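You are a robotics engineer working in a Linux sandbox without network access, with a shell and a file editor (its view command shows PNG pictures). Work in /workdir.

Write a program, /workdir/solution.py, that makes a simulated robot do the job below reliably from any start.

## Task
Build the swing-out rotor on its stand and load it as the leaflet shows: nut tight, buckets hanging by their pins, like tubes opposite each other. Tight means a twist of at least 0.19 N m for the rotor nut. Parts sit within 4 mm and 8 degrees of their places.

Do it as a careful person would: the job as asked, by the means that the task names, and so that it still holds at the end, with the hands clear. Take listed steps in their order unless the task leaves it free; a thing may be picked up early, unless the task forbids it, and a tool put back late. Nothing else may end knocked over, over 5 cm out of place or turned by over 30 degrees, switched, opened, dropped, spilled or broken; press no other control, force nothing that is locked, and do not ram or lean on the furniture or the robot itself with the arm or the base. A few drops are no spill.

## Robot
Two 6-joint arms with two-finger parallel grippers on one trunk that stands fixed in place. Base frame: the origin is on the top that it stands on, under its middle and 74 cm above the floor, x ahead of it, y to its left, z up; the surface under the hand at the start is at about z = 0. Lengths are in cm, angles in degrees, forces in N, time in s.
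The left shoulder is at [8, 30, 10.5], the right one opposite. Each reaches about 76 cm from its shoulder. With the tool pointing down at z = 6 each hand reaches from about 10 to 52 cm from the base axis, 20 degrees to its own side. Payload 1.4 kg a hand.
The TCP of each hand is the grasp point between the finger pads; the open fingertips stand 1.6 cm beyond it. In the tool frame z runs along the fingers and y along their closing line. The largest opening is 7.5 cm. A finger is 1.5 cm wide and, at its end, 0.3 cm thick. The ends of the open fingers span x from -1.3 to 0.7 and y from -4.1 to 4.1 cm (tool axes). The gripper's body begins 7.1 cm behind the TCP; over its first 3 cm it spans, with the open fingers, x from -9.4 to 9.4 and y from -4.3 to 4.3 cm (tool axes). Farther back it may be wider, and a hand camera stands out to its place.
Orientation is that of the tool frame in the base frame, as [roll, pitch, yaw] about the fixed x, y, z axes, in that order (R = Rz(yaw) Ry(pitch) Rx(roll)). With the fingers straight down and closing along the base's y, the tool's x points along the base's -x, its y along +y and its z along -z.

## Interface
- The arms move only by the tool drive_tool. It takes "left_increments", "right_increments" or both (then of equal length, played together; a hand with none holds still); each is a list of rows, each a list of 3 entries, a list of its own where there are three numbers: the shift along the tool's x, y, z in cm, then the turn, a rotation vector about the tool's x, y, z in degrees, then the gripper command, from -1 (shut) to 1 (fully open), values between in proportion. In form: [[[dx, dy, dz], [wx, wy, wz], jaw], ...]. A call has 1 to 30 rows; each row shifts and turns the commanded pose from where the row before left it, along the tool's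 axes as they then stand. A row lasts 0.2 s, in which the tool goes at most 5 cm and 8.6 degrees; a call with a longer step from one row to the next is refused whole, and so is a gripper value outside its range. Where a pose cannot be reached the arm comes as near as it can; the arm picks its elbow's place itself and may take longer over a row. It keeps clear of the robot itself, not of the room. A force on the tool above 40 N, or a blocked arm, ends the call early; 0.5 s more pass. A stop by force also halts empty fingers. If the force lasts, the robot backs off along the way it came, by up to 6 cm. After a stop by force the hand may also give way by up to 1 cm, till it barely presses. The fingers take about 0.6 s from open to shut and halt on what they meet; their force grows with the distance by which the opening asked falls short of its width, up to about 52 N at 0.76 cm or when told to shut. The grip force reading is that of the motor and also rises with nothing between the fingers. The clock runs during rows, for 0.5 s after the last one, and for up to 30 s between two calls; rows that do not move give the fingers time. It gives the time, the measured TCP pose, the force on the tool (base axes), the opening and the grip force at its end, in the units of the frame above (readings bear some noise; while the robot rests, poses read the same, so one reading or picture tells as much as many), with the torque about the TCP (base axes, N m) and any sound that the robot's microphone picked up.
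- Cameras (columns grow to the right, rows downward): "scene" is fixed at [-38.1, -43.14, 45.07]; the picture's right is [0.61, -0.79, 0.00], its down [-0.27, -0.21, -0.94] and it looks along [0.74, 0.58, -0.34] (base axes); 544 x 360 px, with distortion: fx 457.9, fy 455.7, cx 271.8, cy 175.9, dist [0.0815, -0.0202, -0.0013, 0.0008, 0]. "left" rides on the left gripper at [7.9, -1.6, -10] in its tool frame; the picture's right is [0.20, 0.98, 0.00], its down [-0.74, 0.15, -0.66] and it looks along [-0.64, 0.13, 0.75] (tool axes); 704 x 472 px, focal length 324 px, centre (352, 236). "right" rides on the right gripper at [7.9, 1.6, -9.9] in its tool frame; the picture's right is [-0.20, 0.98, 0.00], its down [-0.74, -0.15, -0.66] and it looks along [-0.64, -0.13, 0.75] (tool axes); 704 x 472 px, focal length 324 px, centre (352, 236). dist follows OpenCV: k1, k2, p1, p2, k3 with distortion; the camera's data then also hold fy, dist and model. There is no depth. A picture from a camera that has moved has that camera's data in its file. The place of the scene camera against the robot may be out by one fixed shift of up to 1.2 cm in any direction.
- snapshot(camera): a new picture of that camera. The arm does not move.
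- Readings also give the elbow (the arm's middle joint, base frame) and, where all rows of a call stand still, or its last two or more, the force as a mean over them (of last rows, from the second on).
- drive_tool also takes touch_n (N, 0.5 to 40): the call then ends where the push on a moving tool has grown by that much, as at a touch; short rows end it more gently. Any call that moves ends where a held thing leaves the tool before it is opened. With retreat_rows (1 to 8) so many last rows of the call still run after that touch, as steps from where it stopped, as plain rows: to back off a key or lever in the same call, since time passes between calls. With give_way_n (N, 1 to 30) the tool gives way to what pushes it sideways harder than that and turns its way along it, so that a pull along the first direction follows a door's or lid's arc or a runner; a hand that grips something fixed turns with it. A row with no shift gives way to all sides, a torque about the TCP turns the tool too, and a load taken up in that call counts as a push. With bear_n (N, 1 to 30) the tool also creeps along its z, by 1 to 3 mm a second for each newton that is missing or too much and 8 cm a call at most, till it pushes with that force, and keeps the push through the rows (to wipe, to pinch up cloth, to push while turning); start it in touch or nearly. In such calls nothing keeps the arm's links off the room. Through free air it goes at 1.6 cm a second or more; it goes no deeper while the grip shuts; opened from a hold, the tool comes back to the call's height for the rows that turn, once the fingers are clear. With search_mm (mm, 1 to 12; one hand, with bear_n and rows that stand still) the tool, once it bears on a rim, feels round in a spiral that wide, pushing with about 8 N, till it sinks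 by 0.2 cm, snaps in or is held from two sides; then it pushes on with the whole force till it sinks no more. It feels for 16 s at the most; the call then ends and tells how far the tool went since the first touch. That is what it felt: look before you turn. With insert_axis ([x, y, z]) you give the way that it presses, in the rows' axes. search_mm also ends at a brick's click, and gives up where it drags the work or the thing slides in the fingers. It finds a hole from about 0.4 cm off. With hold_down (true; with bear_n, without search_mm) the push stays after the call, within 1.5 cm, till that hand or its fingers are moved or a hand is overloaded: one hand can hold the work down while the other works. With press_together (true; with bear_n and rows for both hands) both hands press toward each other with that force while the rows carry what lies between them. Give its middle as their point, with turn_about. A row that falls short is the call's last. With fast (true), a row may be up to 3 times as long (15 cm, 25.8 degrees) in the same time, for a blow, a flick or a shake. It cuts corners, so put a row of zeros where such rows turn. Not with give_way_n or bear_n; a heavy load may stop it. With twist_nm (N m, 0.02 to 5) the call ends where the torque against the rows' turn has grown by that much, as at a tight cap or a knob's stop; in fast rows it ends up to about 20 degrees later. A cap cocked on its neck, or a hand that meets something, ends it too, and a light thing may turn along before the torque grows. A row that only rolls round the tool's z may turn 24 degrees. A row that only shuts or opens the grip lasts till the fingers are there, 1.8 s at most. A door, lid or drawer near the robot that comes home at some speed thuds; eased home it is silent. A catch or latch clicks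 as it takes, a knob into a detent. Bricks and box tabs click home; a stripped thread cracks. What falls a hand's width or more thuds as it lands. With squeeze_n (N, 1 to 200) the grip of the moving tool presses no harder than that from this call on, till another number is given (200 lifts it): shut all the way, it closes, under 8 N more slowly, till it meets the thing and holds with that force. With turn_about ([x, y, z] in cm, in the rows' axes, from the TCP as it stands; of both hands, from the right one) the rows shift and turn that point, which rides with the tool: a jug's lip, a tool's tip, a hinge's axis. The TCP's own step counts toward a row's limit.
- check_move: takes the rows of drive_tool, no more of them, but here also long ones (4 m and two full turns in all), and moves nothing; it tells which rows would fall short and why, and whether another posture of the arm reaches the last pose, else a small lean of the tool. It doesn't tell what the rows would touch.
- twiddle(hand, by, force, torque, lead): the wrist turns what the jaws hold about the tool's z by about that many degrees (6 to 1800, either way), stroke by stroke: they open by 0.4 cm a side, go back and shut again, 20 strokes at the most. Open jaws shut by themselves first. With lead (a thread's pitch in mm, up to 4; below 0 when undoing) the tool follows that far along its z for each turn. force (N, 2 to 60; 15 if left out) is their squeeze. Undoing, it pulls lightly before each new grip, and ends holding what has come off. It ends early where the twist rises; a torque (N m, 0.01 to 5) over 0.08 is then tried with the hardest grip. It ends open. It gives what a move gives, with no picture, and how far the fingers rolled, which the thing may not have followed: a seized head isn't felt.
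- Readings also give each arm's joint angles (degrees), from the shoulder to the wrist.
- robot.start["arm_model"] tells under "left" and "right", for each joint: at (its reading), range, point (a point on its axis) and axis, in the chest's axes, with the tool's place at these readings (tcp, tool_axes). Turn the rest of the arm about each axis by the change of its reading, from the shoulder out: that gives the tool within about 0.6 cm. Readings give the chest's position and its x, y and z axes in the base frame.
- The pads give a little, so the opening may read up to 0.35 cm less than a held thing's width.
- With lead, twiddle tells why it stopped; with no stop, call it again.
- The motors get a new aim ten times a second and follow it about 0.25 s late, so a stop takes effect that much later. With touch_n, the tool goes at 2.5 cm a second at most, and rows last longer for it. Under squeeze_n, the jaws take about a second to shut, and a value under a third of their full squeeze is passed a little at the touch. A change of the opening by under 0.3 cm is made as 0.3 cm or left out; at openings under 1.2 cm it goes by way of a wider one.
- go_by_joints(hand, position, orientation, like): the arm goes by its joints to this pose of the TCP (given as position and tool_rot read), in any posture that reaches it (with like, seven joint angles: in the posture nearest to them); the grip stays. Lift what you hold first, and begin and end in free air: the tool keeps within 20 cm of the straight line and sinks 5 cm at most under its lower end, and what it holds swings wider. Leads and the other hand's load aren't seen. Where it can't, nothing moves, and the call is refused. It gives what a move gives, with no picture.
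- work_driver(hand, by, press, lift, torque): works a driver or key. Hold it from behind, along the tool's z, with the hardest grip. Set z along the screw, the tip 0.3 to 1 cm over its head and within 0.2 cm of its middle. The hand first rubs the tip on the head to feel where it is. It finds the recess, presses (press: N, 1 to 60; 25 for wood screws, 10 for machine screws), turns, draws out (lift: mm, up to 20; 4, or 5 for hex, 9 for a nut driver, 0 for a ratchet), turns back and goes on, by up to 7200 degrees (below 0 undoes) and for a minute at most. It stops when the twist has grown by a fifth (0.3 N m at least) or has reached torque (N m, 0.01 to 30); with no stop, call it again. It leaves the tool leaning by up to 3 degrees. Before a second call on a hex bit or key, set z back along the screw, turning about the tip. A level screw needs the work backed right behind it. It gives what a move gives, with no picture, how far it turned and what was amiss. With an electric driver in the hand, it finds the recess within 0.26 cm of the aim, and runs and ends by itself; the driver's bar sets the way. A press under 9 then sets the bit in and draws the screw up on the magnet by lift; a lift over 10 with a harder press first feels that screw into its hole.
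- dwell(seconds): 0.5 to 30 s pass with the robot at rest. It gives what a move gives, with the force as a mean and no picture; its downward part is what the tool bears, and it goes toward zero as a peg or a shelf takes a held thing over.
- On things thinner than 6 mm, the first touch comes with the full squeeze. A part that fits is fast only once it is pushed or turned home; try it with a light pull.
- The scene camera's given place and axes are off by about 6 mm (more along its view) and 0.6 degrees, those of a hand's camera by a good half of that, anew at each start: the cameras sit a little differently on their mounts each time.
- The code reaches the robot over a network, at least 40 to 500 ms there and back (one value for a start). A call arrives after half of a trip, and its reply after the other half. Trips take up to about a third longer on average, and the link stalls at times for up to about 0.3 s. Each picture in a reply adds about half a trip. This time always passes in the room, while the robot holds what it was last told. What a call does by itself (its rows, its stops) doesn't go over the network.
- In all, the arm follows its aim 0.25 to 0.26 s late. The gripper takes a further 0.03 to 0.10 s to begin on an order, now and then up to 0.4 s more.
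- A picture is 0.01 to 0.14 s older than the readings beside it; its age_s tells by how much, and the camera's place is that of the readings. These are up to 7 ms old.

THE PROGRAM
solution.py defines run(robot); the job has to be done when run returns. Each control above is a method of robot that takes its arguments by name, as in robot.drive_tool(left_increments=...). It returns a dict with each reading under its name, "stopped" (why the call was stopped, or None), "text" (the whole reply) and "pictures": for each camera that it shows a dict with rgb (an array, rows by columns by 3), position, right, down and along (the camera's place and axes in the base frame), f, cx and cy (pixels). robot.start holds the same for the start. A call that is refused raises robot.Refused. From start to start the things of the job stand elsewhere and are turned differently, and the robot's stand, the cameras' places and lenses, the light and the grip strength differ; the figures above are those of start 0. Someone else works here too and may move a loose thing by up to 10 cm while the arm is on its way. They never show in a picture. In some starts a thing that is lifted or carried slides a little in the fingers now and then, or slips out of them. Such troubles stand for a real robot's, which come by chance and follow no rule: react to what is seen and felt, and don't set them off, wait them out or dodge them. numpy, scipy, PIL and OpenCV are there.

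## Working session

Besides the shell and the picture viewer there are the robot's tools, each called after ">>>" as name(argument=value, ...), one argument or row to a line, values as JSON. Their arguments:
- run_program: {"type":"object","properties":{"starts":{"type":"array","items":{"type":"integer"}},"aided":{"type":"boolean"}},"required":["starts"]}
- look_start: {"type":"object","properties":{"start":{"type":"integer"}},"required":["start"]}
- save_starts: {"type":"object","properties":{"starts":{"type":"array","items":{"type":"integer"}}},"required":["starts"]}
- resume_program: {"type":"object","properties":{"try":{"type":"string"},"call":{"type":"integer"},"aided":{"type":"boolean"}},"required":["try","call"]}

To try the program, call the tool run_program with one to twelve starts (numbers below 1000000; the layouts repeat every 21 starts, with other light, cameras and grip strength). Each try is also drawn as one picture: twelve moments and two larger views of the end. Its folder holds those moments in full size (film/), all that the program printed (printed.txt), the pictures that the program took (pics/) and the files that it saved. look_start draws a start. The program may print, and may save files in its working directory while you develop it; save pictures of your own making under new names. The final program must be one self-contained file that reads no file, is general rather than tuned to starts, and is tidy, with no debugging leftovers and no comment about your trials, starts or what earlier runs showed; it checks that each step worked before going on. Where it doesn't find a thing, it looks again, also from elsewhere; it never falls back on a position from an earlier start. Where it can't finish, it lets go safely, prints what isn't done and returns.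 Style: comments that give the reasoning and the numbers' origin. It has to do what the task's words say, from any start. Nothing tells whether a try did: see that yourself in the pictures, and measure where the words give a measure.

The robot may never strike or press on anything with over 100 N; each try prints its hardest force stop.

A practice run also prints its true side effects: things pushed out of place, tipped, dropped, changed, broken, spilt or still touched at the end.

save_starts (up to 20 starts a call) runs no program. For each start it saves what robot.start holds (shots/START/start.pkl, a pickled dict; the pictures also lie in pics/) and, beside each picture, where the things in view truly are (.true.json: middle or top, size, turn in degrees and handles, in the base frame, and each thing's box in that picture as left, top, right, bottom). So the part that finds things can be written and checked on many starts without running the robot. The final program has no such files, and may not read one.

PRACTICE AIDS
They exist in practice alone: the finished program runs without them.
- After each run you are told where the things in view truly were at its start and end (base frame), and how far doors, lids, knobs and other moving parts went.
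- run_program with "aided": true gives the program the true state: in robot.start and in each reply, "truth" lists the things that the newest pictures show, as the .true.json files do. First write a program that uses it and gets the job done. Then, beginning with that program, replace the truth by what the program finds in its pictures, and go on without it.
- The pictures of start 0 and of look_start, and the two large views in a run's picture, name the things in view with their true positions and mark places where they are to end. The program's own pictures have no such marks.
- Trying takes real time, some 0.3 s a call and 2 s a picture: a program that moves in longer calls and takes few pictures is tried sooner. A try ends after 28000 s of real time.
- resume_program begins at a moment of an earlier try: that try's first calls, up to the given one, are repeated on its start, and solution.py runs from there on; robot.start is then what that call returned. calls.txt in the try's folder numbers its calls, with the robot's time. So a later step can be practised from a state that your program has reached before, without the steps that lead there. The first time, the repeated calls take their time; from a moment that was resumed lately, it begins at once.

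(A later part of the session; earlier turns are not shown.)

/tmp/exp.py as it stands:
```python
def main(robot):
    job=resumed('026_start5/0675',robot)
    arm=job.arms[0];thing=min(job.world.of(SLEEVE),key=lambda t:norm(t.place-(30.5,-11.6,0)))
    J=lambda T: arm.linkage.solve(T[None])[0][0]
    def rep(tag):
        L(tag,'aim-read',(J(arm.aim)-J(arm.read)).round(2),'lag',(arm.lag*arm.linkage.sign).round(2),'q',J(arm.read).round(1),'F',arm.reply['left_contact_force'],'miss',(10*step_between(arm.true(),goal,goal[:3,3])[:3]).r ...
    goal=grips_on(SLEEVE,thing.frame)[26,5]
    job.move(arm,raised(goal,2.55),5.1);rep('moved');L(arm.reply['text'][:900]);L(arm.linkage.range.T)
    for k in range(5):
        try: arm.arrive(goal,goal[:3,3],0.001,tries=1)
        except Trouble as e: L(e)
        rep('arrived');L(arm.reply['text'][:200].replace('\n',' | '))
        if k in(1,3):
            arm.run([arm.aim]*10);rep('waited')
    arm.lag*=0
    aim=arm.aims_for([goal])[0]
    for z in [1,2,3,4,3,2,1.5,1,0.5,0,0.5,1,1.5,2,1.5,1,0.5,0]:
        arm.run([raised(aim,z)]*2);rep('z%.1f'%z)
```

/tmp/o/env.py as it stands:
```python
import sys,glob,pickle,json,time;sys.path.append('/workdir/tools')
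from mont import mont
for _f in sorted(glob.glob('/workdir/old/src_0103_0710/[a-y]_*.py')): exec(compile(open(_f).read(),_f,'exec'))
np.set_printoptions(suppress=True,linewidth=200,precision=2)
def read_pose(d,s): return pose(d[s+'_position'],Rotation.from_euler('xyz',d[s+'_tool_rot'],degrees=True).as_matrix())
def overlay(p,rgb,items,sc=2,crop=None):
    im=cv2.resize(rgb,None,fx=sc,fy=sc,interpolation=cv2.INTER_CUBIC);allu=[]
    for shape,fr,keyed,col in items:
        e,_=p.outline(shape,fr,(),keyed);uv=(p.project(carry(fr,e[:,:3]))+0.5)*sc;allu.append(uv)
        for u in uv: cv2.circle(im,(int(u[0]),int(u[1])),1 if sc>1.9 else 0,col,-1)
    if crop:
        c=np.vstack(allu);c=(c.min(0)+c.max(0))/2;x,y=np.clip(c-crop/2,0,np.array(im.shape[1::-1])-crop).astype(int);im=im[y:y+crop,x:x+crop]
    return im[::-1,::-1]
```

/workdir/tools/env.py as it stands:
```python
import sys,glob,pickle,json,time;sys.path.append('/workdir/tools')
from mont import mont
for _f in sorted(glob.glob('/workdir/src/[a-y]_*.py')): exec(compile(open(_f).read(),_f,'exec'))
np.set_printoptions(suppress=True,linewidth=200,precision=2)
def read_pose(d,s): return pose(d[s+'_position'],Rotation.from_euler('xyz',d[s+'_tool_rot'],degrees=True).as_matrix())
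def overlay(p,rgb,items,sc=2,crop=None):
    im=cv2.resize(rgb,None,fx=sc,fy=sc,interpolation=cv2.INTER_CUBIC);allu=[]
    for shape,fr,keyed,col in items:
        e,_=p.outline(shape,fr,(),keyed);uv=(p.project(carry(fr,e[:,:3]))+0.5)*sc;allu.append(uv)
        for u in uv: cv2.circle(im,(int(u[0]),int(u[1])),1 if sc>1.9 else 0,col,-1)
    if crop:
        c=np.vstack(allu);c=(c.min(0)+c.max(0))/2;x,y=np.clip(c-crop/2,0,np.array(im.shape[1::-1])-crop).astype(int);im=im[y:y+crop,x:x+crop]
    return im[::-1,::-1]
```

>>> run_program(
  starts=[98,108,111,114,115,116,117,121],
)

```text
start 98: the program ran to its end; ended at 1843 s after 928 calls; force stops 0; side effects: none; picture: runs/035_start98/film.png
truly, at the start (base frame, cm): rotor stand middle [28.2, 28.4, 6.3], turned 149.0 degrees; collar middle [33.3, 10.8, 0.6], turned 157.0 degrees; rotor middle [21.8, 47.4, 1.3], turned -179.0 degrees; thick washer middle [13.1, -4.8, 0.4], turned -169.0 degrees; swing bucket middle [12.7, 60.7, 4.0], turned 139.0 degrees; tube sleeve middle [46.9, -17.9, 4.3], turned 67.0 degrees; yellow tube middle [40.3, 4.6, 6.6], turned -91.0 degrees; tube sleeve middle [27.1, 5.4, 4.3], turned 73.0 degrees; red tube middle [40.0, -8.6, 6.6], turned -91.0 degrees; swing bucket middle [51.1, 64.5, 4.0], turned 54.0 degrees; tube sleeve middle [42.6, 20.8, 4.3], turned 88.0 degrees; yellow tube middle [40.2, 0.2, 6.6], turned -91.0 degrees; swing bucket middle [43.3, 41.5, 4.0], turned -1.0 degrees; tube sleeve middle [19.0, 14.0, 4.3], turned 32.0 degrees; red tube middle [40.1, -4.2, 6.6], turned -91.0 degrees; rotor nut middle [28.6, -2.9, 0.9], turned 166.0 degrees
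truly, at the end (base frame, cm): rotor stand middle [28.2, 28.4, 6.3], turned 149.0 degrees; rotor middle [28.2, 28.4, 9.1], turned 148.0 degrees; thick washer middle [28.2, 28.4, 10.8], turned -95.0 degrees; swing bucket middle [33.6, 25.0, 6.7], turned -32.0 degrees; tube sleeve middle [22.8, 31.8, 7.8], turned -177.0 degrees; yellow tube middle [33.6, 25.0, 10.0], turned -23.0 degrees; swing bucket middle [24.9, 22.9, 6.7], turned 57.0 degrees; tube sleeve middle [31.7, 33.7, 7.8], turned 139.0 degrees; red tube middle [25.0, 23.0, 10.1], turned -62.0 degrees; swing bucket middle [22.8, 31.9, 6.7], turned -32.0 degrees; tube sleeve middle [24.9, 22.9, 7.8], turned 69.0 degrees; yellow tube middle [22.8, 31.8, 10.1], turned -44.0 degrees; swing bucket middle [31.7, 33.8, 6.7], turned 58.0 degrees; tube sleeve middle [33.6, 25.0, 7.8], turned -60.0 degrees; red tube middle [31.7, 33.7, 10.1], turned -20.0 degrees; rotor nut middle [28.2, 28.4, 12.1], turned -143.0 degrees
the collar is not where it was
the collar is not where it was
the left arm was stopped: stopped in row 6 (left hand): the held thing left the tool; the commanded pose is now the measured one
The rotor is built and loaded.

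start 108: the program ran to its end; ended at 1457 s after 735 calls; force stops 0; side effects: none; picture: runs/035_start108/film.png
truly, at the start (base frame, cm): rotor stand middle [31.3, 17.8, 6.3], turned 10.0 degrees; collar middle [24.9, -25.9, 0.6], turned -126.0 degrees; rotor middle [24.6, 34.9, 1.3], turned -91.0 degrees; thick washer middle [16.7, 16.0, 0.4], turned -102.0 degrees; swing bucket middle [16.1, 49.9, 4.0], turned -170.0 degrees; tube sleeve middle [28.0, 0.0, 4.3], turned 4.0 degrees; yellow tube middle [37.2, -6.7, 6.6], turned -92.0 degrees; swing bucket middle [26.9, 53.2, 4.0], turned 161.0 degrees; tube sleeve middle [15.0, 2.1, 4.3], turned 78.0 degrees; red tube middle [36.8, -19.9, 6.6], turned -92.0 degrees; swing bucket middle [41.0, 39.4, 4.0], turned -19.0 degrees; tube sleeve middle [18.1, -5.0, 4.3], turned -81.0 degrees; yellow tube middle [37.1, -11.1, 6.6], turned -92.0 degrees; swing bucket middle [39.5, 30.7, 4.0], turned -53.0 degrees; tube sleeve middle [36.3, 0.1, 4.3], turned -87.0 degrees; red tube middle [36.9, -15.5, 6.6], turned -92.0 degrees
truly, at the end (base frame, cm): rotor stand middle [31.3, 17.8, 6.3], turned 10.0 degrees; rotor middle [31.3, 17.8, 9.1], turned -172.0 degrees; thick washer middle [31.3, 17.8, 10.8], turned -47.0 degrees; swing bucket middle [37.7, 18.6, 6.7], turned -172.0 degrees; tube sleeve middle [30.6, 24.1, 7.8], turned 42.0 degrees; yellow tube middle [37.8, 18.7, 10.1], turned -53.0 degrees; swing bucket middle [32.3, 11.5, 6.7], turned 98.0 degrees; tube sleeve middle [37.7, 18.6, 7.8], turned 128.0 degrees; red tube middle [30.6, 24.1, 10.1], turned -57.0 degrees; swing bucket middle [25.0, 17.0, 6.7], turned 8.0 degrees; tube sleeve middle [32.2, 11.4, 7.8], turned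 -55.0 degrees; yellow tube middle [24.9, 17.1, 10.1], turned -72.0 degrees; swing bucket middle [30.6, 24.1, 6.7], turned -82.0 degrees; tube sleeve middle [25.0, 17.1, 7.8], turned -50.0 degrees; red tube middle [32.3, 11.4, 10.1], turned -123.0 degrees; rotor nut middle [31.3, 17.8, 12.1], turned -107.0 degrees
The rotor is built and loaded.

start 111: the program ran to its end; ended at 2165 s after 867 calls; force stops 0; side effects: none; picture: runs/035_start111/film.png
truly, at the start (base frame, cm): rotor stand middle [33.0, 17.5, 6.3], turned 26.0 degrees; rotor middle [25.8, 40.8, 1.3], turned -84.0 degrees; thick washer middle [45.4, 13.6, 0.4], turned -8.0 degrees; swing bucket middle [20.6, 55.3, 4.0], turned -115.0 degrees; tube sleeve middle [57.0, -13.8, 4.3], turned 169.0 degrees; tube sleeve middle [29.9, -24.0, 4.3], turned 17.0 degrees; red tube middle [42.4, -17.1, 6.6], turned -69.0 degrees; swing bucket middle [51.9, 49.0, 4.0], turned 19.0 degrees; tube sleeve middle [8.4, 11.2, 4.3], turned 24.0 degrees; yellow tube middle [39.2, -8.9, 6.6], turned -69.0 degrees; swing bucket middle [44.2, 34.8, 4.0], turned 80.0 degrees; tube sleeve middle [16.9, 2.0, 4.3], turned -16.0 degrees; red tube middle [40.8, -13.0, 6.6], turned -69.0 degrees; tube holder middle [40.0, -10.9, 3.5], turned -69.0 degrees; leaflet middle [64.7, 17.0, 13.3], turned -94.0 degrees
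truly, at the end (base frame, cm): rotor stand middle [33.0, 17.5, 6.3], turned 25.0 degrees; rotor middle [33.0, 17.5, 9.1], turned -155.0 degrees; thick washer middle [33.0, 17.5, 10.8], turned -70.0 degrees; swing bucket middle [35.8, 11.7, 6.7], turned 115.0 degrees; yellow tube middle [35.7, 11.7, 10.1], turned -55.0 degrees; swing bucket middle [38.8, 20.2, 6.7], turned 25.0 degrees; tube sleeve middle [27.1, 14.9, 7.8], turned 57.0 degrees; red tube middle [27.1, 15.0, 10.1], turned -19.0 degrees; swing bucket middle [30.4, 23.3, 6.7], turned -65.0 degrees; tube sleeve middle [35.7, 11.7, 7.8], turned 50.0 degrees; yellow tube middle [30.4, 23.2, 10.1], turned -27.0 degrees; swing bucket middle [27.1, 14.9, 6.7], turned 25.0 degrees; tube sleeve middle [38.9, 20.3, 7.8], turned 36.0 degrees; red tube middle [38.9, 20.4, 10.1], turned -29.0 degrees; rotor nut middle [33.0, 17.5, 12.1], turned 95.0 degrees
the left arm was stopped: stopped in row 6 (left hand): the held thing left the tool; the commanded pose is now the measured one
the left arm was stopped: stopped in row 5 (left hand): the held thing left the tool; the commanded pose is now the measured one
the left arm was stopped: stopped in row 5 (left hand): the held thing left the tool; the commanded pose is now the measured one
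The rotor is built and loaded.

start 114: the program ran to its end; ended at 1258 s after 781 calls; force stops 0; side effects: none; picture: runs/035_start114/film.png
truly, at the start (base frame, cm): rotor stand middle [39.9, 17.5, 6.3], turned -77.0 degrees; collar middle [22.6, 19.7, 0.6], turned 104.0 degrees; rotor middle [30.5, 35.0, 1.3], turned -90.0 degrees; thick washer middle [29.3, 5.5, 0.4], turned -5.0 degrees; swing bucket middle [12.3, 42.4, 4.0], turned 40.0 degrees; tube sleeve middle [10.4, 2.3, 4.3], turned 121.0 degrees; yellow tube middle [39.3, 4.0, 6.6], turned -96.0 degrees; tube sleeve middle [17.5, -23.3, 4.3], turned 54.0 degrees; red tube middle [37.9, -9.1, 6.6], turned -96.0 degrees; swing bucket middle [46.6, 43.1, 4.0], turned -81.0 degrees; tube sleeve middle [14.0, 12.6, 4.3], turned 169.0 degrees; yellow tube middle [38.8, -0.3, 6.6], turned -96.0 degrees; swing bucket middle [44.8, 31.3, 4.0], turned 2.0 degrees; tube sleeve middle [40.5, -20.3, 4.3], turned 80.0 degrees; red tube middle [38.4, -4.7, 6.6], turned -96.0 degrees; rotor nut middle [24.7, -10.6, 0.9], turned -55.0 degrees
truly, at the end (base frame, cm): rotor stand middle [39.9, 17.6, 6.3], turned -77.0 degrees; rotor middle [39.9, 17.6, 9.1], turned -77.0 degrees; thick washer middle [39.8, 17.6, 10.8], turned 43.0 degrees; swing bucket middle [46.1, 18.9, 6.7], turned 13.0 degrees; tube sleeve middle [10.4, 2.3, 4.3], turned 121.0 degrees; yellow tube middle [39.3, 4.0, 6.6], turned -96.0 degrees; swing bucket middle [41.3, 11.4, 6.7], turned -77.0 degrees; red tube middle [37.9, -9.1, 6.6], turned -96.0 degrees; swing bucket middle [62.0, 42.3, 2.0], turned 108.0 degrees; tube sleeve middle [14.0, 12.6, 4.3], turned 169.0 degrees; yellow tube middle [38.8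, -0.3, 6.6], turned -96.0 degrees; swing bucket middle [38.5, 23.8, 6.7], turned -78.0 degrees; tube sleeve middle [40.5, -20.3, 4.3], turned 80.0 degrees; red tube middle [38.4, -4.7, 6.6], turned -96.0 degrees; rotor nut middle [39.9, 17.6, 12.1], turned -8.0 degrees
the bucket has slipped out of the fingers
the fingers missed the bucket
the fingers missed the bucket
the fingers missed the bucket
no bucket can be reached
no bucket can be reached
no bucket can be reached
no bucket can be reached
no bucket can be reached
no bucket can be reached
no bucket can be reached
no bucket can be reached
no bucket can be reached
no bucket can be reached
no bucket can be reached
no bucket can be reached
no bucket can be reached
no bucket can be reached
no bucket can be reached
no bucket can be reached
no bucket can be reached
no bucket can be reached
no bucket can be reached
Given up: too much has gone wrong. Not done: 1 x bucket, 4 x sleeve, 2 x red tube, 2 x yellow tube.

start 115: the program ran to its end; ended at 1738 s after 889 calls; force stops 0; side effects: none; picture: runs/035_start115/film.png
truly, at the start (base frame, cm): rotor stand middle [30.1, 2.3, 6.3], turned -35.0 degrees; collar middle [31.2, -21.5, 0.6], turned -89.0 degrees; rotor middle [29.4, 24.1, 1.3], turned 25.0 degrees; thick washer middle [17.0, -1.7, 0.4], turned 128.0 degrees; swing bucket middle [15.4, 45.0, 4.0], turned 152.0 degrees; tube sleeve middle [17.7, -30.4, 4.3], turned 36.0 degrees; yellow tube middle [49.5, -11.8, 6.6], turned -106.0 degrees; swing bucket middle [42.5, 44.8, 4.0], turned 100.0 degrees; tube sleeve middle [37.9, -11.0, 4.3], turned 137.0 degrees; red tube middle [45.8, -24.5, 6.6], turned -106.0 degrees; swing bucket middle [51.6, 32.3, 4.0], turned 46.0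 degrees; tube sleeve middle [25.3, -35.5, 4.3], turned -177.0 degrees; yellow tube middle [48.3, -16.0, 6.6], turned -106.0 degrees; swing bucket middle [44.0, 15.8, 4.0], turned -6.0 degrees; tube sleeve middle [55.4, -37.4, 4.3], turned 142.0 degrees; red tube middle [47.1, -20.2, 6.6], turned -106.0 degrees
truly, at the end (base frame, cm): rotor stand middle [30.1, 2.4, 6.3], turned -37.0 degrees; rotor middle [30.1, 2.4, 9.1], turned -39.0 degrees; thick washer middle [30.2, 2.3, 10.8], turned 141.0 degrees; swing bucket middle [35.2, -1.6, 6.7], turned 142.0 degrees; tube sleeve middle [26.0, -2.6, 7.8], turned 135.0 degrees; yellow tube middle [35.2, -1.7, 10.1], turned -75.0 degrees; swing bucket middle [26.1, -2.6, 6.7], turned -129.0 degrees; tube sleeve middle [35.2, -1.7, 7.8], turned 154.0 degrees; red tube middle [34.0, 7.3, 10.1], turned -82.0 degrees; swing bucket middle [25.2, 6.4, 6.7], turned -39.0 degrees; tube sleeve middle [34.0, 7.3, 7.8], turned -103.0 degrees; yellow tube middle [25.2, 6.3, 10.1], turned -64.0 degrees; swing bucket middle [34.1, 7.3, 6.7], turned 51.0 degrees; red tube middle [26.0, -2.6, 10.1], turned -118.0 degrees; rotor nut middle [30.1, 2.4, 12.1], turned 89.0 degrees
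the left arm was stopped: out of reach
the bucket has slipped out of the fingers
The rotor is built and loaded.

start 116: the program ran to its end; ended at 1655 s after 854 calls; force stops 0; side effects: none; picture: runs/035_start116/film.png
truly, at the start (base frame, cm): rotor stand middle [38.0, 14.9, 6.3], turned 122.0 degrees; collar middle [22.2, -5.4, 0.6], turned 22.0 degrees; rotor middle [49.9, 27.9, 1.3], turned -135.0 degrees; thick washer middle [13.9, -3.8, 0.4], turned -154.0 degrees; swing bucket middle [58.8, 42.5, 4.0], turned -80.0 degrees; tube sleeve middle [21.5, 28.9, 4.3], turned -93.0 degrees; yellow tube middle [40.7, -4.4, 6.6], turned -134.0 degrees; swing bucket middle [73.5, 36.6, 4.0], turned -17.0 degrees; tube sleeve middle [47.3, 8.3, 4.3], turned 44.0 degrees; red tube middle [31.6, -14.0, 6.6], turned -134.0 degrees; swing bucket middle [73.2, 25.4, 4.0], turned 24.0 degrees; tube sleeve middle [21.0, -17.1, 4.3], turned -149.0 degrees; yellow tube middle [37.7, -7.6, 6.6], turned -134.0 degrees; swing bucket middle [62.1, 20.9, 4.0], turned -113.0 degrees; tube sleeve middle [2.9, -14.5, 4.3], turned -5.0 degrees; red tube middle [34.7, -10.8, 6.6], turned -134.0 degrees
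truly, at the end (base frame, cm): rotor stand middle [38.0, 14.9, 6.3], turned 122.0 degrees; rotor middle [38.0, 14.9, 9.1], turned -147.0 degrees; thick washer middle [37.9, 15.0, 10.8], turned -100.0 degrees; swing bucket middle [41.5, 9.6, 6.7], turned -57.0 degrees; tube sleeve middle [41.5, 9.7, 7.8], turned -160.0 degrees; yellow tube middle [41.4, 9.7, 10.1], turned -113.0 degrees; swing bucket middle [34.5, 20.3, 6.7], turned -57.0 degrees; tube sleeve middle [32.6, 11.4, 7.8], turned 29.0 degrees; red tube middle [43.3, 18.5, 10.1], turned -91.0 degrees; swing bucket middle [32.7, 11.4, 6.7], turned 33.0 degrees; tube sleeve middle [34.5, 20.3, 7.8], turned -89.0 degrees; yellow tube middle [34.5, 20.4, 10.1], turned -101.0 degrees; swing bucket middle [43.4, 18.4, 6.7], turned -147.0 degrees; tube sleeve middle [43.4, 18.4, 7.8], turned 58.0 degrees; red tube middle [32.6, 11.4, 10.1], turned -110.0 degrees; rotor nut middle [38.0, 14.9, 12.1], turned 11.0 degrees
the pins of the bucket are not seen
the pins of the bucket are not seen
the pins of the bucket are not seen
The rotor is built and loaded.

start 117: the program ran to its end; ended at 1480 s after 741 calls; force stops 0; side effects: none; picture: runs/035_start117/film.png
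truly, at the start (base frame, cm): rotor stand middle [27.1, 16.4, 6.3], turned 153.0 degrees; collar middle [25.3, -26.1, 0.6], turned -79.0 degrees; rotor middle [23.6, 36.8, 1.3], turned -93.0 degrees; thick washer middle [38.1, 2.4, 0.4], turned 100.0 degrees; swing bucket middle [12.0, 58.4, 4.0], turned 147.0 degrees; yellow tube middle [33.9, -10.5, 6.6], turned -83.0 degrees; swing bucket middle [29.0, 49.5, 4.0], turned -71.0 degrees; tube sleeve middle [47.1, -24.4, 4.3], turned -103.0 degrees; red tube middle [35.5, -23.6, 6.6], turned -83.0 degrees; swing bucket middle [47.4, 41.0, 4.0], turned 81.0 degrees; tube sleeve middle [12.3, 4.5, 4.3], turned 14.0 degrees; yellow tube middle [34.4, -14.8, 6.6], turned -83.0 degrees; swing bucket middle [37.7, 31.4, 4.0], turned -37.0 degrees; tube sleeve middle [46.5, 4.8, 4.3], turned 107.0 degrees; red tube middle [35.0, -19.2, 6.6], turned -83.0 degrees; rotor nut middle [7.9, -13.7, 0.9], turned 0.0 degrees
truly, at the end (base frame, cm): rotor stand middle [27.1, 16.4, 6.3], turned 153.0 degrees; rotor middle [27.1, 16.5, 9.1], turned -119.0 degrees; thick washer middle [27.1, 16.5, 10.8], turned 143.0 degrees; swing bucket middle [32.8, 13.4, 6.7], turned -29.0 degrees; tube sleeve middle [24.1, 10.7, 7.8], turned -163.0 degrees; yellow tube middle [32.7, 13.3, 10.1], turned -62.0 degrees; swing bucket middle [24.1, 10.8, 6.7], turned -119.0 degrees; tube sleeve middle [21.5, 19.6, 7.8], turned -67.0 degrees; red tube middle [30.2, 22.0, 10.1], turned -45.0 degrees; tube sleeve middle [32.7, 13.3, 7.8], turned 56.0 degrees; yellow tube middle [21.5, 19.7, 10.1], turned -33.0 degrees; swing bucket middle [30.2, 22.0, 6.7], turned 61.0 degrees; tube sleeve middle [30.2, 22.0, 7.8], turned 106.0 degrees; red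 tube middle [24.0, 10.7, 10.1], turned -33.0 degrees; rotor nut middle [27.1, 16.4, 12.1], turned -18.0 degrees; tube holder middle [34.5, -16.9, 3.5], turned -84.0 degrees
The rotor is built and loaded.

start 121: the program ran to its end; ended at 1824 s after 880 calls; force stops 0; side effects: none; picture: runs/035_start121/film.png
truly, at the start (base frame, cm): rotor stand middle [36.9, 15.0, 6.3], turned 83.0 degrees; rotor middle [32.1, 41.8, 1.3], turned -88.0 degrees; thick washer middle [16.9, 10.4, 0.4], turned 18.0 degrees; swing bucket middle [12.6, 48.6, 4.0], turned -13.0 degrees; tube sleeve middle [55.8, -7.5, 4.3], turned 71.0 degrees; tube sleeve middle [21.4, -23.6, 4.3], turned -158.0 degrees; red tube middle [42.4, -18.3, 6.6], turned -55.0 degrees; swing bucket middle [54.7, 48.5, 4.0], turned 10.0 degrees; tube sleeve middle [20.5, 21.2, 4.3], turned -162.0 degrees; yellow tube middle [37.3, -11.1, 6.6], turned -55.0 degrees; swing bucket middle [45.7, 35.6, 4.0], turned 14.0 degrees; tube sleeve middle [48.8, 3.6, 4.3], turned 145.0 degrees; red tube middle [39.9, -14.7, 6.6], turned -55.0 degrees; rotor nut middle [13.7, -11.8, 0.9], turned -91.0 degrees; tube holder middle [38.6, -12.9, 3.5], turned -55.0 degrees; leaflet middle [66.2, 19.6, 13.3], turned -89.0 degrees
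truly, at the end (base frame, cm): rotor stand middle [36.9, 15.0, 6.3], turned 82.0 degrees; rotor middle [36.9, 15.0, 9.1], turned -101.0 degrees; thick washer middle [36.9, 15.0, 10.8], turned 45.0 degrees; swing bucket middle [43.2, 13.7, 6.7], turned 169.0 degrees; tube sleeve middle [30.7, 16.3, 7.8], turned 112.0 degrees; yellow tube middle [43.1, 13.8, 10.1], turned -33.0 degrees; swing bucket middle [35.8, 8.6, 6.7], turned -101.0 degrees; tube sleeve middle [38.0, 21.3, 7.8], turned -104.0 degrees; red tube middle [38.0, 21.3, 10.1], turned -25.0 degrees; swing bucket middle [30.7, 16.3, 6.7], turned -11.0 degrees; tube sleeve middle [43.1, 13.8, 7.8], turned 164.0 degrees; yellow tube middle [30.7, 16.4, 10.1], turned -29.0 degrees; swing bucket middle [38.0, 21.3, 6.7], turned -101.0 degrees; tube sleeve middle [35.7, 8.6, 7.8], turned 140.0 degrees; red tube middle [35.7, 8.6, 10.1], turned -29.0 degrees; rotor nut middle [36.9, 15.0, 12.1], turned -54.0 degrees
the left arm was stopped: stopped in row 5 (left hand): the held thing left the tool; the commanded pose is now the measured one
The rotor is built and loaded.
```

```bash
cd /workdir && grep -n "PRINT" runs/035_start114/dev.txt | head -8; n=$(grep -n "has slipped" runs/035_start114/dev.txt | head -1 | cut -d: -f1); sed -n "$((n-16)),$((n+75))p" runs/035_start114/dev.txt | cut -c1-230
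```

```text
285: 538  PRINT the bucket has slipped out of the fingers
300: 557  PRINT the fingers missed the bucket
310: 569  PRINT the fingers missed the bucket
324: 587  PRINT the fingers missed the bucket
334: 598  PRINT no bucket can be reached
344: 608  PRINT no bucket can be reached
354: 618  PRINT no bucket can be reached
364: 628  PRINT no bucket can be reached
 521  insert -> seat(rotor [38.6 23.9  3. ])  7.7s
 524   look#110 l TTT rot q0.82 s0.63 x25 | *rot q0.81 s0.63 x11 | buc q0.80 s0.89 x5
 524  let_go L seat(rotor [38.6 23.9  2.9]) ->  
 524  === state saved
 524  search (bucket) -> True 
 524  plan bucket[46.6 43.5 -0. ] seat(rotor [33.9 16.2  2.9]) -> (5.15,L,(34,4),seat(rotor [33.9 16.2  2.9])) 
 526   look#111 l T buc q0.85 s1.00 x9
 529   arrive z8.1 [ 0.  -1.6  4.4] [ 0.3 -0.3  2.7] rot 0.5
 530   look#112 l T buc q0.80 s0.97 x7 | *buc q0.86 s0.97 x1
 532   arrive z8.2 [ 0.5 -1.3  0.4] [-0.6 -0.6 -1.4] rot 0.2
 533   look#113 l T buc q0.84 s0.98 x8
 534   arrive z8.2 [ 0.5 -0.3 -1.4] rot 0.2
 535   look#114 l T buc q0.85 s0.97 x5
 537  pick L bucket[46.7 43.4  4. ] (34,4) -> True gap 3.89 posture [18. 43. 12. 62. 12.]
 538    SOUND heard thud
 538    STOP stopped in row 9 (left hand): the held thing left the tool; the commanded pose is now the measured one [-0.03, -0.01, -0.03] [0.5, 0.3, 0.0] gap 0.0 []
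 538   bring L seat(rotor [33.9 16.2  2.9]) !! the bucket has slipped out of the fingers
 538  insert L seat(rotor [33.9 16.2  2.9]) !! the bucket has slipped out of the fingers
 538  PRINT the bucket has slipped out of the fingers
 540  recover ->  
 540  === state saved
 542   look#115 l   +bucket[66.2 44.   1.8]
 542  search (bucket) -> True 
 542  plan bucket[66.2 44.   1.8] seat(rotor [33.9 16.2  2.9]) -> (-31.52,L,(5,14),seat(rotor [33.9 16.2  2.9])) 
 544   look#116 l T buc q0.90 s0.64 x5
 546   look#117 l T buc q0.78 s1.00 x16 | *buc q0.81 s1.00 x2
 549   arrive z2.7 [-2.1  1.4 -8.8] [ 0.8 -1.1  3.5] rot 0.3
 550   look#118 l T buc q0.77 s1.00 x4
 552   arrive z2.7 [ 0.7 -0.1  5. ] [-0.6 -0.3 -0. ] rot 0.4
 553   look#119 l T buc q0.74 s1.00 x41 | *buc q0.76 s1.00 x0
 555   arrive z2.7 [-1.2 -0.2 -9.1] [ 0.1  0.6 -0.8] rot 0.3
 556   look#120 l T buc q0.71 s0.96 x16 | *buc q0.72 s1.00 x1
 557  pick L bucket[66.  43.9  1.8] (5,14) !! the fingers missed the bucket
 557  PRINT the fingers missed the bucket
 560  recover ->  
 560  === state saved
 560  search (bucket) -> True 
 560  plan bucket[66.  43.9  1.8] seat(rotor [33.9 16.2  2.9]) -> (-34.91,L,(5,14),seat(rotor [33.9 16.2  2.9])) 
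 562   look#121 l T buc q0.50 s0.96 x5 | *buc q0.86 s0.95 x1
 564   look#122 l T buc q0.81 s1.00 x18 | *buc q0.80 s1.00 x0
 567   arrive z2.8 [-0.7  0.6 -2.2] [-0.5  0.7  0.3] rot 0.4
 568   look#123 l T buc q0.73 s0.95 x28 | *buc q0.78 s0.97 x2
 569  pick L bucket[65.9 43.8  1.8] (5,14) !! the fingers missed the bucket
 569  PRINT the fingers missed the bucket
 572  recover ->  
 572  === state saved
 572  search (bucket) -> True 
 572  plan bucket[65.9 43.8  1.8] seat(rotor [33.9 16.2  2.9]) -> (-39.41,L,(5,14),seat(rotor [33.9 16.2  2.9])) 
 574   look#124 l T buc q0.52 s1.00 x14 | *buc q0.85 s1.00 x1
 576   look#125 l T buc q0.77 s1.00 x5
 579   arrive z2.8 [ 0.2 -2.4 -4.1] [-1.   0.7  3.4] rot 0.3
 580   look#126 l T buc q0.75 s0.95 x19
 582   arrive z2.7 [1.4 0.6 5.8] [0.3 0.3 2.4] rot 0.5
 583   look#127 l T buc q0.74 s0.95 x12 | *buc q0.78 s0.95 x0
 585   arrive z2.8 [1.  0.1 2.4] [-1.7 -0.5 -4.1] rot 0.6
 586   look#128 l T buc q0.71 s0.97 x2
 587  pick L bucket[65.9 43.7  1.9] (5,14) !! the fingers missed the bucket
 587  PRINT the fingers missed the bucket
 590  recover ->  
 590  === state saved
 590  search (bucket) -> True 
 590  plan bucket[65.9 43.7  1.9] seat(rotor [33.9 16.2  2.9]) -> (-inf,L,(0,0),seat(rotor [33.9 16.2  2.9])) 
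 592   look#129 l ? 
 594   look#130 l ? 
 596   look#131 l ? 
 598   look#132 l ? 
 598  inspect bucket[65.9 43.7  1.9] 1 -> () 
 598  PRINT no bucket can be reached
 600  recover ->  
 600  === state saved
 600  search (bucket) -> True 
 600  plan bucket[65.9 43.7  1.9] seat(rotor [33.9 16.2  2.9]) -> (-inf,L,(0,0),seat(rotor [33.9 16.2  2.9])) 
 602   look#133 l ? 
 604   look#134 l ? 
 606   look#135 l ? 
 608   look#136 l ? 
 608  inspect bucket[65.9 43.7  1.9] 1 -> () 
 608  PRINT no bucket can be reached
 610  recover ->  
 610  === state saved
 610  search (bucket) -> True 
 610  plan bucket[65.9 43.7  1.9] seat(rotor [33.9 16.2  2.9]) -> (-inf,L,(0,0),seat(rotor [33.9 16.2  2.9])) 
 612   look#137 l ? 
 614   look#138 l ? 
 616   look#139 l ? 
 618   look#140 l ? 
 618  inspect bucket[65.9 43.7  1.9] 1 -> () 
 618  PRINT no bucket can be reached
 620  recover ->  
 620  === state saved
 620  search (bucket) -> True 
 620  plan bucket[65.9 43.7  1.9] seat(rotor [33.9 16.2  2.9]) -> (-inf,L,(0,0),seat(rotor [33.9 16.2  2.9])) 
```

```bash
cd /workdir && cat tools/show.py | head -40; cat tools/res.sh tools/sum.sh tools/st.py
```

```text
# usage: show.py RUN n1 n2 ... [-s scale] : looks with the map's outlines drawn in
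import sys;exec(open('/workdir/tools/env.py').read())
a=sys.argv[1:];opt={}
while len(a)>2 and a[-2].startswith('-'): opt[a[-2]]=a[-1];a=a[:-2]
run=glob.glob('/workdir/runs/%s*'%a[0])[0];sc=float(opt.get('-s',1));crop=int(opt.get('-c',0))
SH={v.name:v for v in list(globals().values()) if isinstance(v,Shape)}
class H: pass
ims=[]
for n in a[1:]:
    rgb=cv2.imread(run+'/p%03d.png'%int(n))[...,::-1].copy()
    try: d=pickle.load(open(run+'/look%03d.pkl'%int(n),'rb'))
    except Exception: ims.append(cv2.resize(rgb,None,fx=sc,fy=sc)[::-1,::-1]);continue
    h=H();h.eye=H();h.eye.mount=h.eye.given_mount=d['mount'];h.gap=d['gap']
    p=Picture(dict(f=d.get('f',324),cx=352,cy=236,right=EX,down=EY,along=EZ,position=(0,0,0),rgb=rgb),h);p.camera=d['camera'];p.mask_hand()
    im=cv2.resize(rgb,None,fx=sc,fy=sc,interpolation=cv2.INTER_CUBIC);mid=[]
    for i,(name,fr,tk,w) in enumerate(d['things']):
        if name=='rack' and '-r' not in opt: continue
        e,_=p.outline(SH[name],fr,[(SH[o[0]],o[1]) for j,o in enumerate(d['things']) if j!=i],tk) if name!='rack' else (np.array([(x,y,z) for x in(-9,9) for y in(-3.1,3.1) for z in np.linspace(0,7,30)]),0)
        uv=(p.project(carry(fr,e[:,:3]))+0.5)*sc
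        if w and not mid and len(uv): mid=[uv.mean(0)]
        if '-n' not in opt:
          for u in uv[::int(opt.get('-e',1))]: cv2.circle(im,(int(u[0]),int(u[1])),0 if sc<2.5 else 1,(0,255,0) if w else (255,0,255),-1)
    if crop:
        c=mid[0] if mid else np.array([300,300])*sc;x,y=np.clip(c-crop/2,0,np.array(im.shape[1::-1])-crop).astype(int);im=im[y:y+crop,x:x+crop]
    im=np.ascontiguousarray(im[::-1,::-1]);cv2.putText(im,n,(4,16),0,0.6,(255,255,0),2);ims.append(im)
cols=int(opt.get('-w',max(1,min(len(ims),1500//ims[0].shape[1]))))
while len(ims)%cols: ims.append(0*ims[0])
cv2.imwrite('/workdir/pics/show.png',np.vstack([np.hstack(ims[i:i+cols]) for i in range(0,len(ims),cols)])[...,::-1])
#!/bin/bash
# res.sh RUN CALL [most troubles]: build a program that goes on from a saved state
cd /workdir; cat > /tmp/exp.py <<X
SPARE_ROUNDS=${3:-14}
def main(robot): go_on(resumed('$1/$2',robot))
X
python3 tools/build.py tools/foot.py /tmp/exp.py
#!/bin/bash
# sum.sh N [lines]: troubles of the newest N runs
cd /workdir; for d in $(ls -d runs/* | tail -${1:-1}); do echo "== $d $(grep -c 'let_go.*->' $d/dev.txt) put; $(tail -1 $d/dev.txt)"; grep -e PRINT -e STOP -e SOUND -e Error -e ' check ' -e 'look#.* [+-][a-z]' $d/dev.txt | sed 's/; the commanded pose is now the measured one//; s/\(look#[0-9]* .\) .* x[0-9]* \([+-][a-z]\)/\1 \2/; s/PRINT //' | tr -s ' ' | cut -c1-${W:-170} | head -${2:-14}; done
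exec(open('/workdir/tools/env.py').read())
def load(path):
    class U(pickle.Unpickler):
        def persistent_load(s,k): return None if k[0]=='N' else globals()[k[1]] if k[0]=='C' else [v for v in globals().values() if isinstance(v,Shape) and v.name==k[1]][0]
    return U(open(path,'rb')).load()
```

```bash
cd /workdir && python3 tools/show.py 035_start114 115 116 117 120 121 128 -w 3 -s 0.75
```

```text
(no output)
```

View /workdir/pics/show.png

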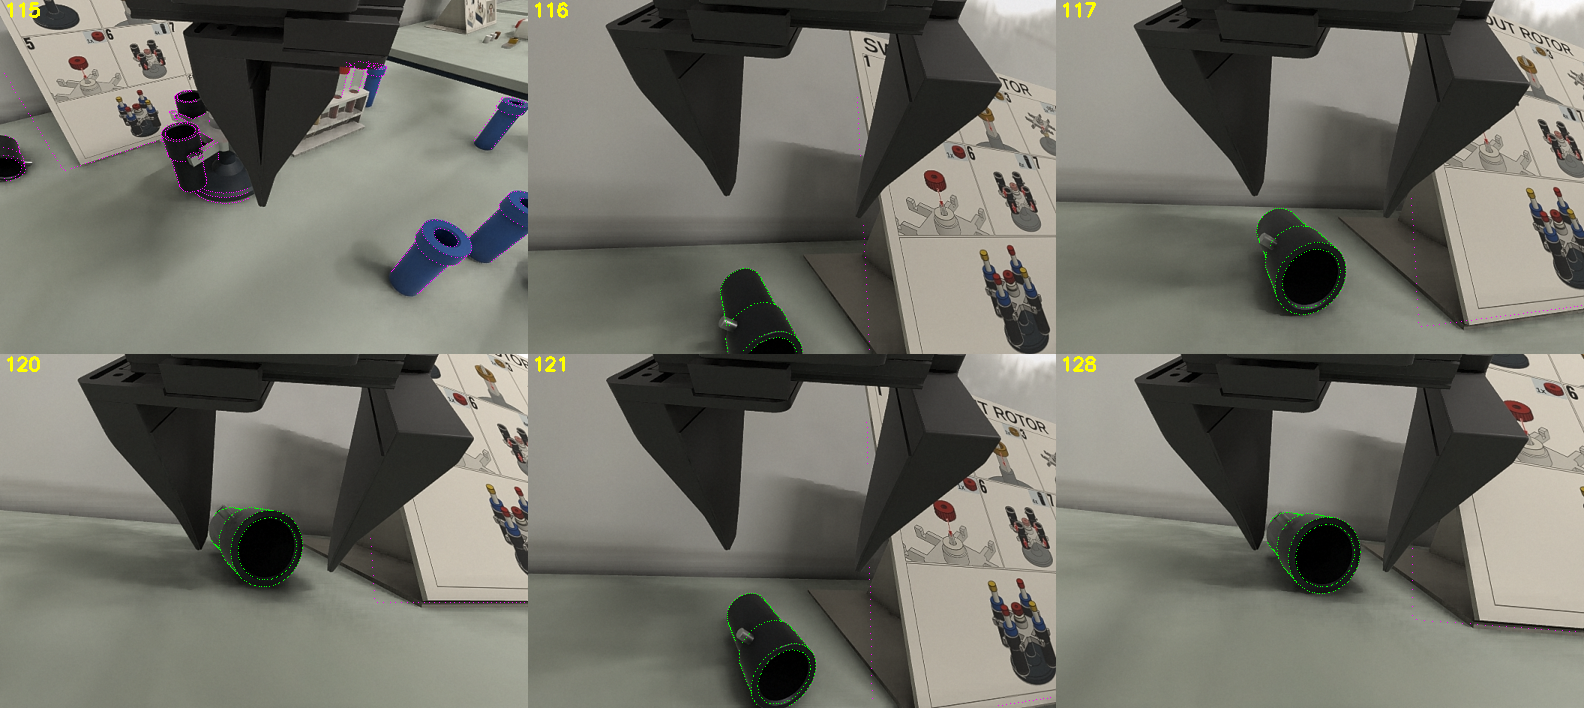

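```bash
cd /workdir && sed -n '555,562p;568,572p;586,590p' runs/035_start114/calls.txt | cut -c1-300; ls runs/035_start114 | grep -v -e '^p[0-9]' -e look -e before | tr '\n' ' '; ls runs/035_start114/film
```

```text
555 1052.5 s drive_tool
556 1052.6 s snapshot
557 1055.3 s drive_tool
558 1056.5 s drive_tool
559 1057.7 s drive_tool
560 1059.5 s drive_tool
561 1060.9 s drive_tool
562 1061.0 s snapshot
568 1070.2 s snapshot
569 1072.9 s drive_tool
570 1074.1 s drive_tool
571 1075.3 s drive_tool
572 1077.3 s drive_tool
586 1100.4 s snapshot
587 1103.2 s drive_tool
588 1104.3 s drive_tool
589 1105.5 s drive_tool
590 1108.1 s drive_tool
calls.txt dev.txt film film.png log.pkl pics printed.txt solution.py state0045.pkl state0050.pkl state0080.pkl state0110.pkl state0136.pkl state0171.pkl state0430.pkl state0462.pkl state0492.pkl state0524.pkl state0540.pkl state0560.pkl state0572.pkl state0590.pkl state0600.pkl state0610.pkl state0620.pkl state0630.pkl state0640.pkl state0650.pkl state0660.pkl state0670.pkl state0680.pkl state0690.pkl state0700.pkl state0710.pkl state0720.pkl state0730.pkl state0740.pkl state0750.pkl state0760.pkl state0770.pkl 00_0s.png
01_38s.png
02_82s.png
03_162s.png
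04_232s.png
05_294s.png
06_413s.png
07_518s.png
08_712s.png
09_976s.png
10_1086s.png
11_1258s.png
```

```bash
cd /workdir && for s in 98 111 121 115 116; do echo "=== $s"; grep -n -B7 -A6 -e "held thing left" -e "out of reach" runs/035_start$s/dev.txt | grep -v -e "state saved" -e "PRINT the left" | cut -c1-210 | head -${N:-46}; done
```

```text
=== 98
244- 457  search (bucket) -> True 
245- 457  plan bucket[35.7 62.1 -0. ] seat(rotor [24.7 23.2  2.9]) -> (4.89,L,(34,4),seat(rotor [24.7 23.2  2.9])) 
246- 459   look#101 l T buc q0.80 s1.00 x25 | *buc q0.81 s1.00 x1 | *buc q0.93 s1.00 x1
247- 462   arrive z8.1 [-0.1  0.8  4.8] [-0.1  0.5  4. ] rot 0.8
248- 463   look#102 l T buc q0.77 s0.95 x23 | *buc q0.76 s0.93 x2 | *buc q0.88 s0.94 x2
249- 465   arrive z8.3 [-0.  -1.6 -3.5] [1.  0.9 0.4] rot 0.4
250- 466   look#103 l T buc q0.80 s0.97 x17 | *buc q0.81 s0.97 x0
251: 468   STOP stopped in row 6 (left hand): the held thing left the tool; the commanded pose is now the measured one [0.0, 0.02, 0.0] [-2.3, -2.0, -2.3] gap 2.7 []
252: 468  pick L bucket[35.8 62.   4.2] (34,4) !! the left arm was stopped: stopped in row 6 (left hand): the held thing left the tool; the commanded pose is now the measured one
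254- 470  recover ->  
256- 472   look#104 l  
257- 474   look#105 l   +bucket[39.  64.1  1.7]
258- 474  search (bucket) -> True 
259- 474  plan bucket[39.  64.1  1.7] seat(rotor [24.7 23.2  2.9]) -> (-27.80,L,(6,10),seat(rotor [24.7 23.2  2.9])) 
=== 111
173- 388   look#76 l T buc q0.83 s1.00 x3
174- 391   arrive z8.1 [ 1.9 -3.1 -3.3] [0.2 1.4 1.2] rot 0.4
175- 392   look#77 l T buc q0.80 s0.96 x16 | *buc q0.82 s0.97 x1
176- 394   arrive z8.1 [ 0.6 -1.3  0.4] [0.7 0.6 1.8] rot 0.4
177- 395   look#78 l T buc q0.80 s0.96 x1
178- 396   arrive z8.1 [-0.1 -0.3  1. ] rot 0.1
179- 397   look#79 l T buc q0.80 s0.97 x1
180: 399   STOP stopped in row 6 (left hand): the held thing left the tool; the commanded pose is now the measured one [0.03, 0.01, 0.06] [1.5, 2.8, -0.6] gap 2.34 []
181: 399  pick L bucket[20.6 56.   3.3] (1,4) !! the left arm was stopped: stopped in row 6 (left hand): the held thing left the tool; the commanded pose is now the measured one
183- 401  recover ->  
185- 403   look#80 l   +bucket[20.6 55.8 -0. ]
186- 403  search (bucket) -> True 
187- 403  plan bucket[20.6 55.8 -0. ] seat(rotor [36.  12.4  2.9]) -> (6.03,L,(2,4),seat(rotor [36.  12.4  2.9])) 
188- 405   look#81 l T buc q0.81 s1.00 x2 | buc q0.83 s1.00 x0
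--
418- 674  let_go R seat(table [24.  6.  0.]) ->  
420- 674  search (sleeve) -> True 
421- 674  plan sleeve[24.3  6.4  0.1] seat(bucket [30.7 23.6  3.6]) -> (5.56,L,(33,5),seat(bucket [30.7 23.6  3.6])) 
422- 677   look#155 l T *buc q0.52 s0.47 x9 | sle q0.80 s1.00 x34 | *sle q0.79 s1.00 x2 | *sle q0.76 s0.50 x3 | *yel q0.64 s0.65 x4
423- 680   arrive z9.0 [ 0.4  0.5 -7.2] [-0.1 -0.4  0.4] rot 0.3
424- 681   look#156 l T sle q0.86 s1.00 x5
425: 683   STOP stopped in row 5 (left hand): the held thing left the tool; the commanded pose is now the measured one [0.02, 0.02, 0.01] [0.3, 0.4, -1.0] gap 2.05 []
426: 683  pick L sleeve[24.1  6.8  1.8] (33,5) !! the left arm was stopped: stopped in row 5 (left hand): the held thing left the tool; the commanded pose is now the measured one
428- 685  recover ->  
430- 688   look#157 r  *sle q0.83 s0.36 x4 | *sle q0.77 s0.66 x2 +sleeve[23.8  6.4 -0. ]
431- 688  search (sleeve) -> True 
432- 688  plan sleeve[23.8  6.4 -0. ] seat(bucket [30.6 23.7  3.5]) -> (5.56,L,(23,5),seat(bucket [30.6 23.7  3.5])) 
433- 691   look#158 l T sle q0.87 s1.00 x5 | *yel q0.65 s0.76 x1 | *red q0.74 s0.56 x7
434- 694   arrive z9.0 [ 0.6 -1.5 -1.7] [-0.5  0.5 -1. ] rot 0.3
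435- 695   look#159 l T sle q0.83 s1.00 x1 | *red q0.86 s0.52 x3
436: 697   STOP stopped in row 5 (left hand): the held thing left the tool; the commanded pose is now the measured one [-0.05, 0.01, -0.09] [2.2, -1.2, -0.6] gap 2.05 []
437: 697  pick L sleeve[23.5  6.8  1.7] (23,5) !! the left arm was stopped: stopped in row 5 (left hand): the held thing left the tool; the commanded pose is now the measured one
439- 699  recover ->  
441- 702   look#160 r  *sle q0.85 s0.67 x2 +sleeve[23.4  6.6  0. ]
442- 702  search (sleeve) -> True 
443- 702  plan sleeve[23.4  6.6  0. ] seat(bucket [30.6 23.7  3.5]) -> (5.57,L,(22,5),seat(bucket [30.6 23.7  3.5])) 
444- 705   look#161 l T sle q0.82 s1.00 x2
=== 121
330- 570   look#131 l T sle q0.89 s1.00 x16 | *sle q0.92 s1.00 x0
331- 573   arrive z9.1 [-1.4  0.2 -5. ] [-0.5  0.6 -3.2] rot 0.4
332- 574   look#132 l T sle q0.89 s1.00 x11
333- 576   arrive z9.1 [-0.4 -1.6  6.2] [ 0.3 -1.   6. ] rot 0.7
334- 577   look#133 l T sle q0.87 s1.00 x3
335- 579   arrive z9.1 [-1.4 -0.2  0.9] [ 0.6 -0.7  0.2] rot 0.3
336- 580   look#134 l T sle q0.87 s1.00 x3
337: 582   STOP stopped in row 5 (left hand): the held thing left the tool; the commanded pose is now the measured one [-0.02, -0.03, 0.04] [-0.1, 0.9, -0.3] gap 2.05 []
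338: 582  pick L sleeve[48.9  3.5  3. ] (32,7) !! the left arm was stopped: stopped in row 5 (left hand): the held thing left the tool; the commanded pose is now the measured one
340- 584  recover ->  
342- 588   look#135 r  *yel q0.89 s0.79 x2 +sleeve[48.8  3.8 -0. ]
343- 588  search (sleeve) -> True 
344- 588  plan sleeve[48.8  3.8 -0. ] seat(bucket [36.   8.9  3.6]) -> (3.82,L,(31,7),seat(bucket [36.   8.9  3.6])) 
345- 592   look#136 l T sle q0.91 s1.00 x4
=== 115
170- 342   arrive z11.5 [1.1 0.9 0.5] rot 0.2
171- 360    look#78 l TT sta q0.65 s0.22 x0 | nut q0.94 s1.00 x1 | yel q0.41 s0.79 x36
172- 360   nut_height L nut[30.3  2.  11.4] -> 0.15 
173- 361   arrive z11.4 [-0.7 -0.6  1. ] rot 0.1
174- 379    look#79 l TT sta q0.64 s0.23 x1 | nut q0.92 s1.00 x0 | yel q0.39 s0.80 x35
175- 379   nut_height L nut[30.3  2.  11.4] -> 0.12 
176- 380   arrive z11.4 [-1.1 -0.2 -2. ] rot 0.2
177: 386   STOP out of reach [0.01, -0.02, 0.04] [0.3, -0.2, 0.4] gap 4.66 ["left hand out of reach, approached as far as the arm can: row 1 (row 1: the arm can't take that pose from this posture; short by 0.0 
178: 386  tighten !! the left arm was stopped: out of reach
180- 388  recover ->  
182- 388   stroke_for nut[30.3  2.  11.4] -> (L,4,4,110.00) 
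183- 390    look#80 l TT sta q0.76 s0.15 x5 | nut q0.90 s1.00 x6
184- 390   nut_height L nut[30.3  2.  11.3] -> 0.05 
185- 392    look#81 l TT sta q0.64 s0.32 x0 | nut q0.90 s1.00 x1 | yel q0.39 s0.79 x39
--
233- 460  plan bucket[42.8 45.2 -0. ] seat(rotor [26.7 -3.   2.8]) -> (4.22,L,(21,5),seat(rotor [26.7 -3.   2.8])) 
234- 462   look#95 l T buc q0.79 s1.00 x14 | *buc q0.83 s1.00 x1
235- 465   arrive z8.1 [-2.  -0.7 -4.9] [-0.4  0.1 -3.4] rot 0.5
236- 466   look#96 l T buc q0.77 s1.00 x11
237- 467   arrive z8.2 [ 0.3 -0.4 -1.1] rot 0.2
238- 468   look#97 l T buc q0.74 s1.00 x7
239- 470  pick L bucket[42.3 45.2  3. ] (21,5) -> True gap 3.95 posture [ 23.  39.  11. -73.  18.]
240: 471    STOP stopped in row 6 (left hand): the held thing left the tool; the commanded pose is now the measured one [-0.01, 0.01, -0.05] [1.3, 1.0, 1.3] gap 0.67 []
241- 471   bring L seat(rotor [26.7 -3.   2.7]) !! the bucket has slipped out of the fingers
242- 471  insert L seat(rotor [26.7 -3.   2.7]) !! the bucket has slipped out of the fingers
243- 471  PRINT the bucket has slipped out of the fingers
244- 473  recover ->  
246- 475   look#98 l   +bucket[35.4 48.4  1.7]
=== 116
```

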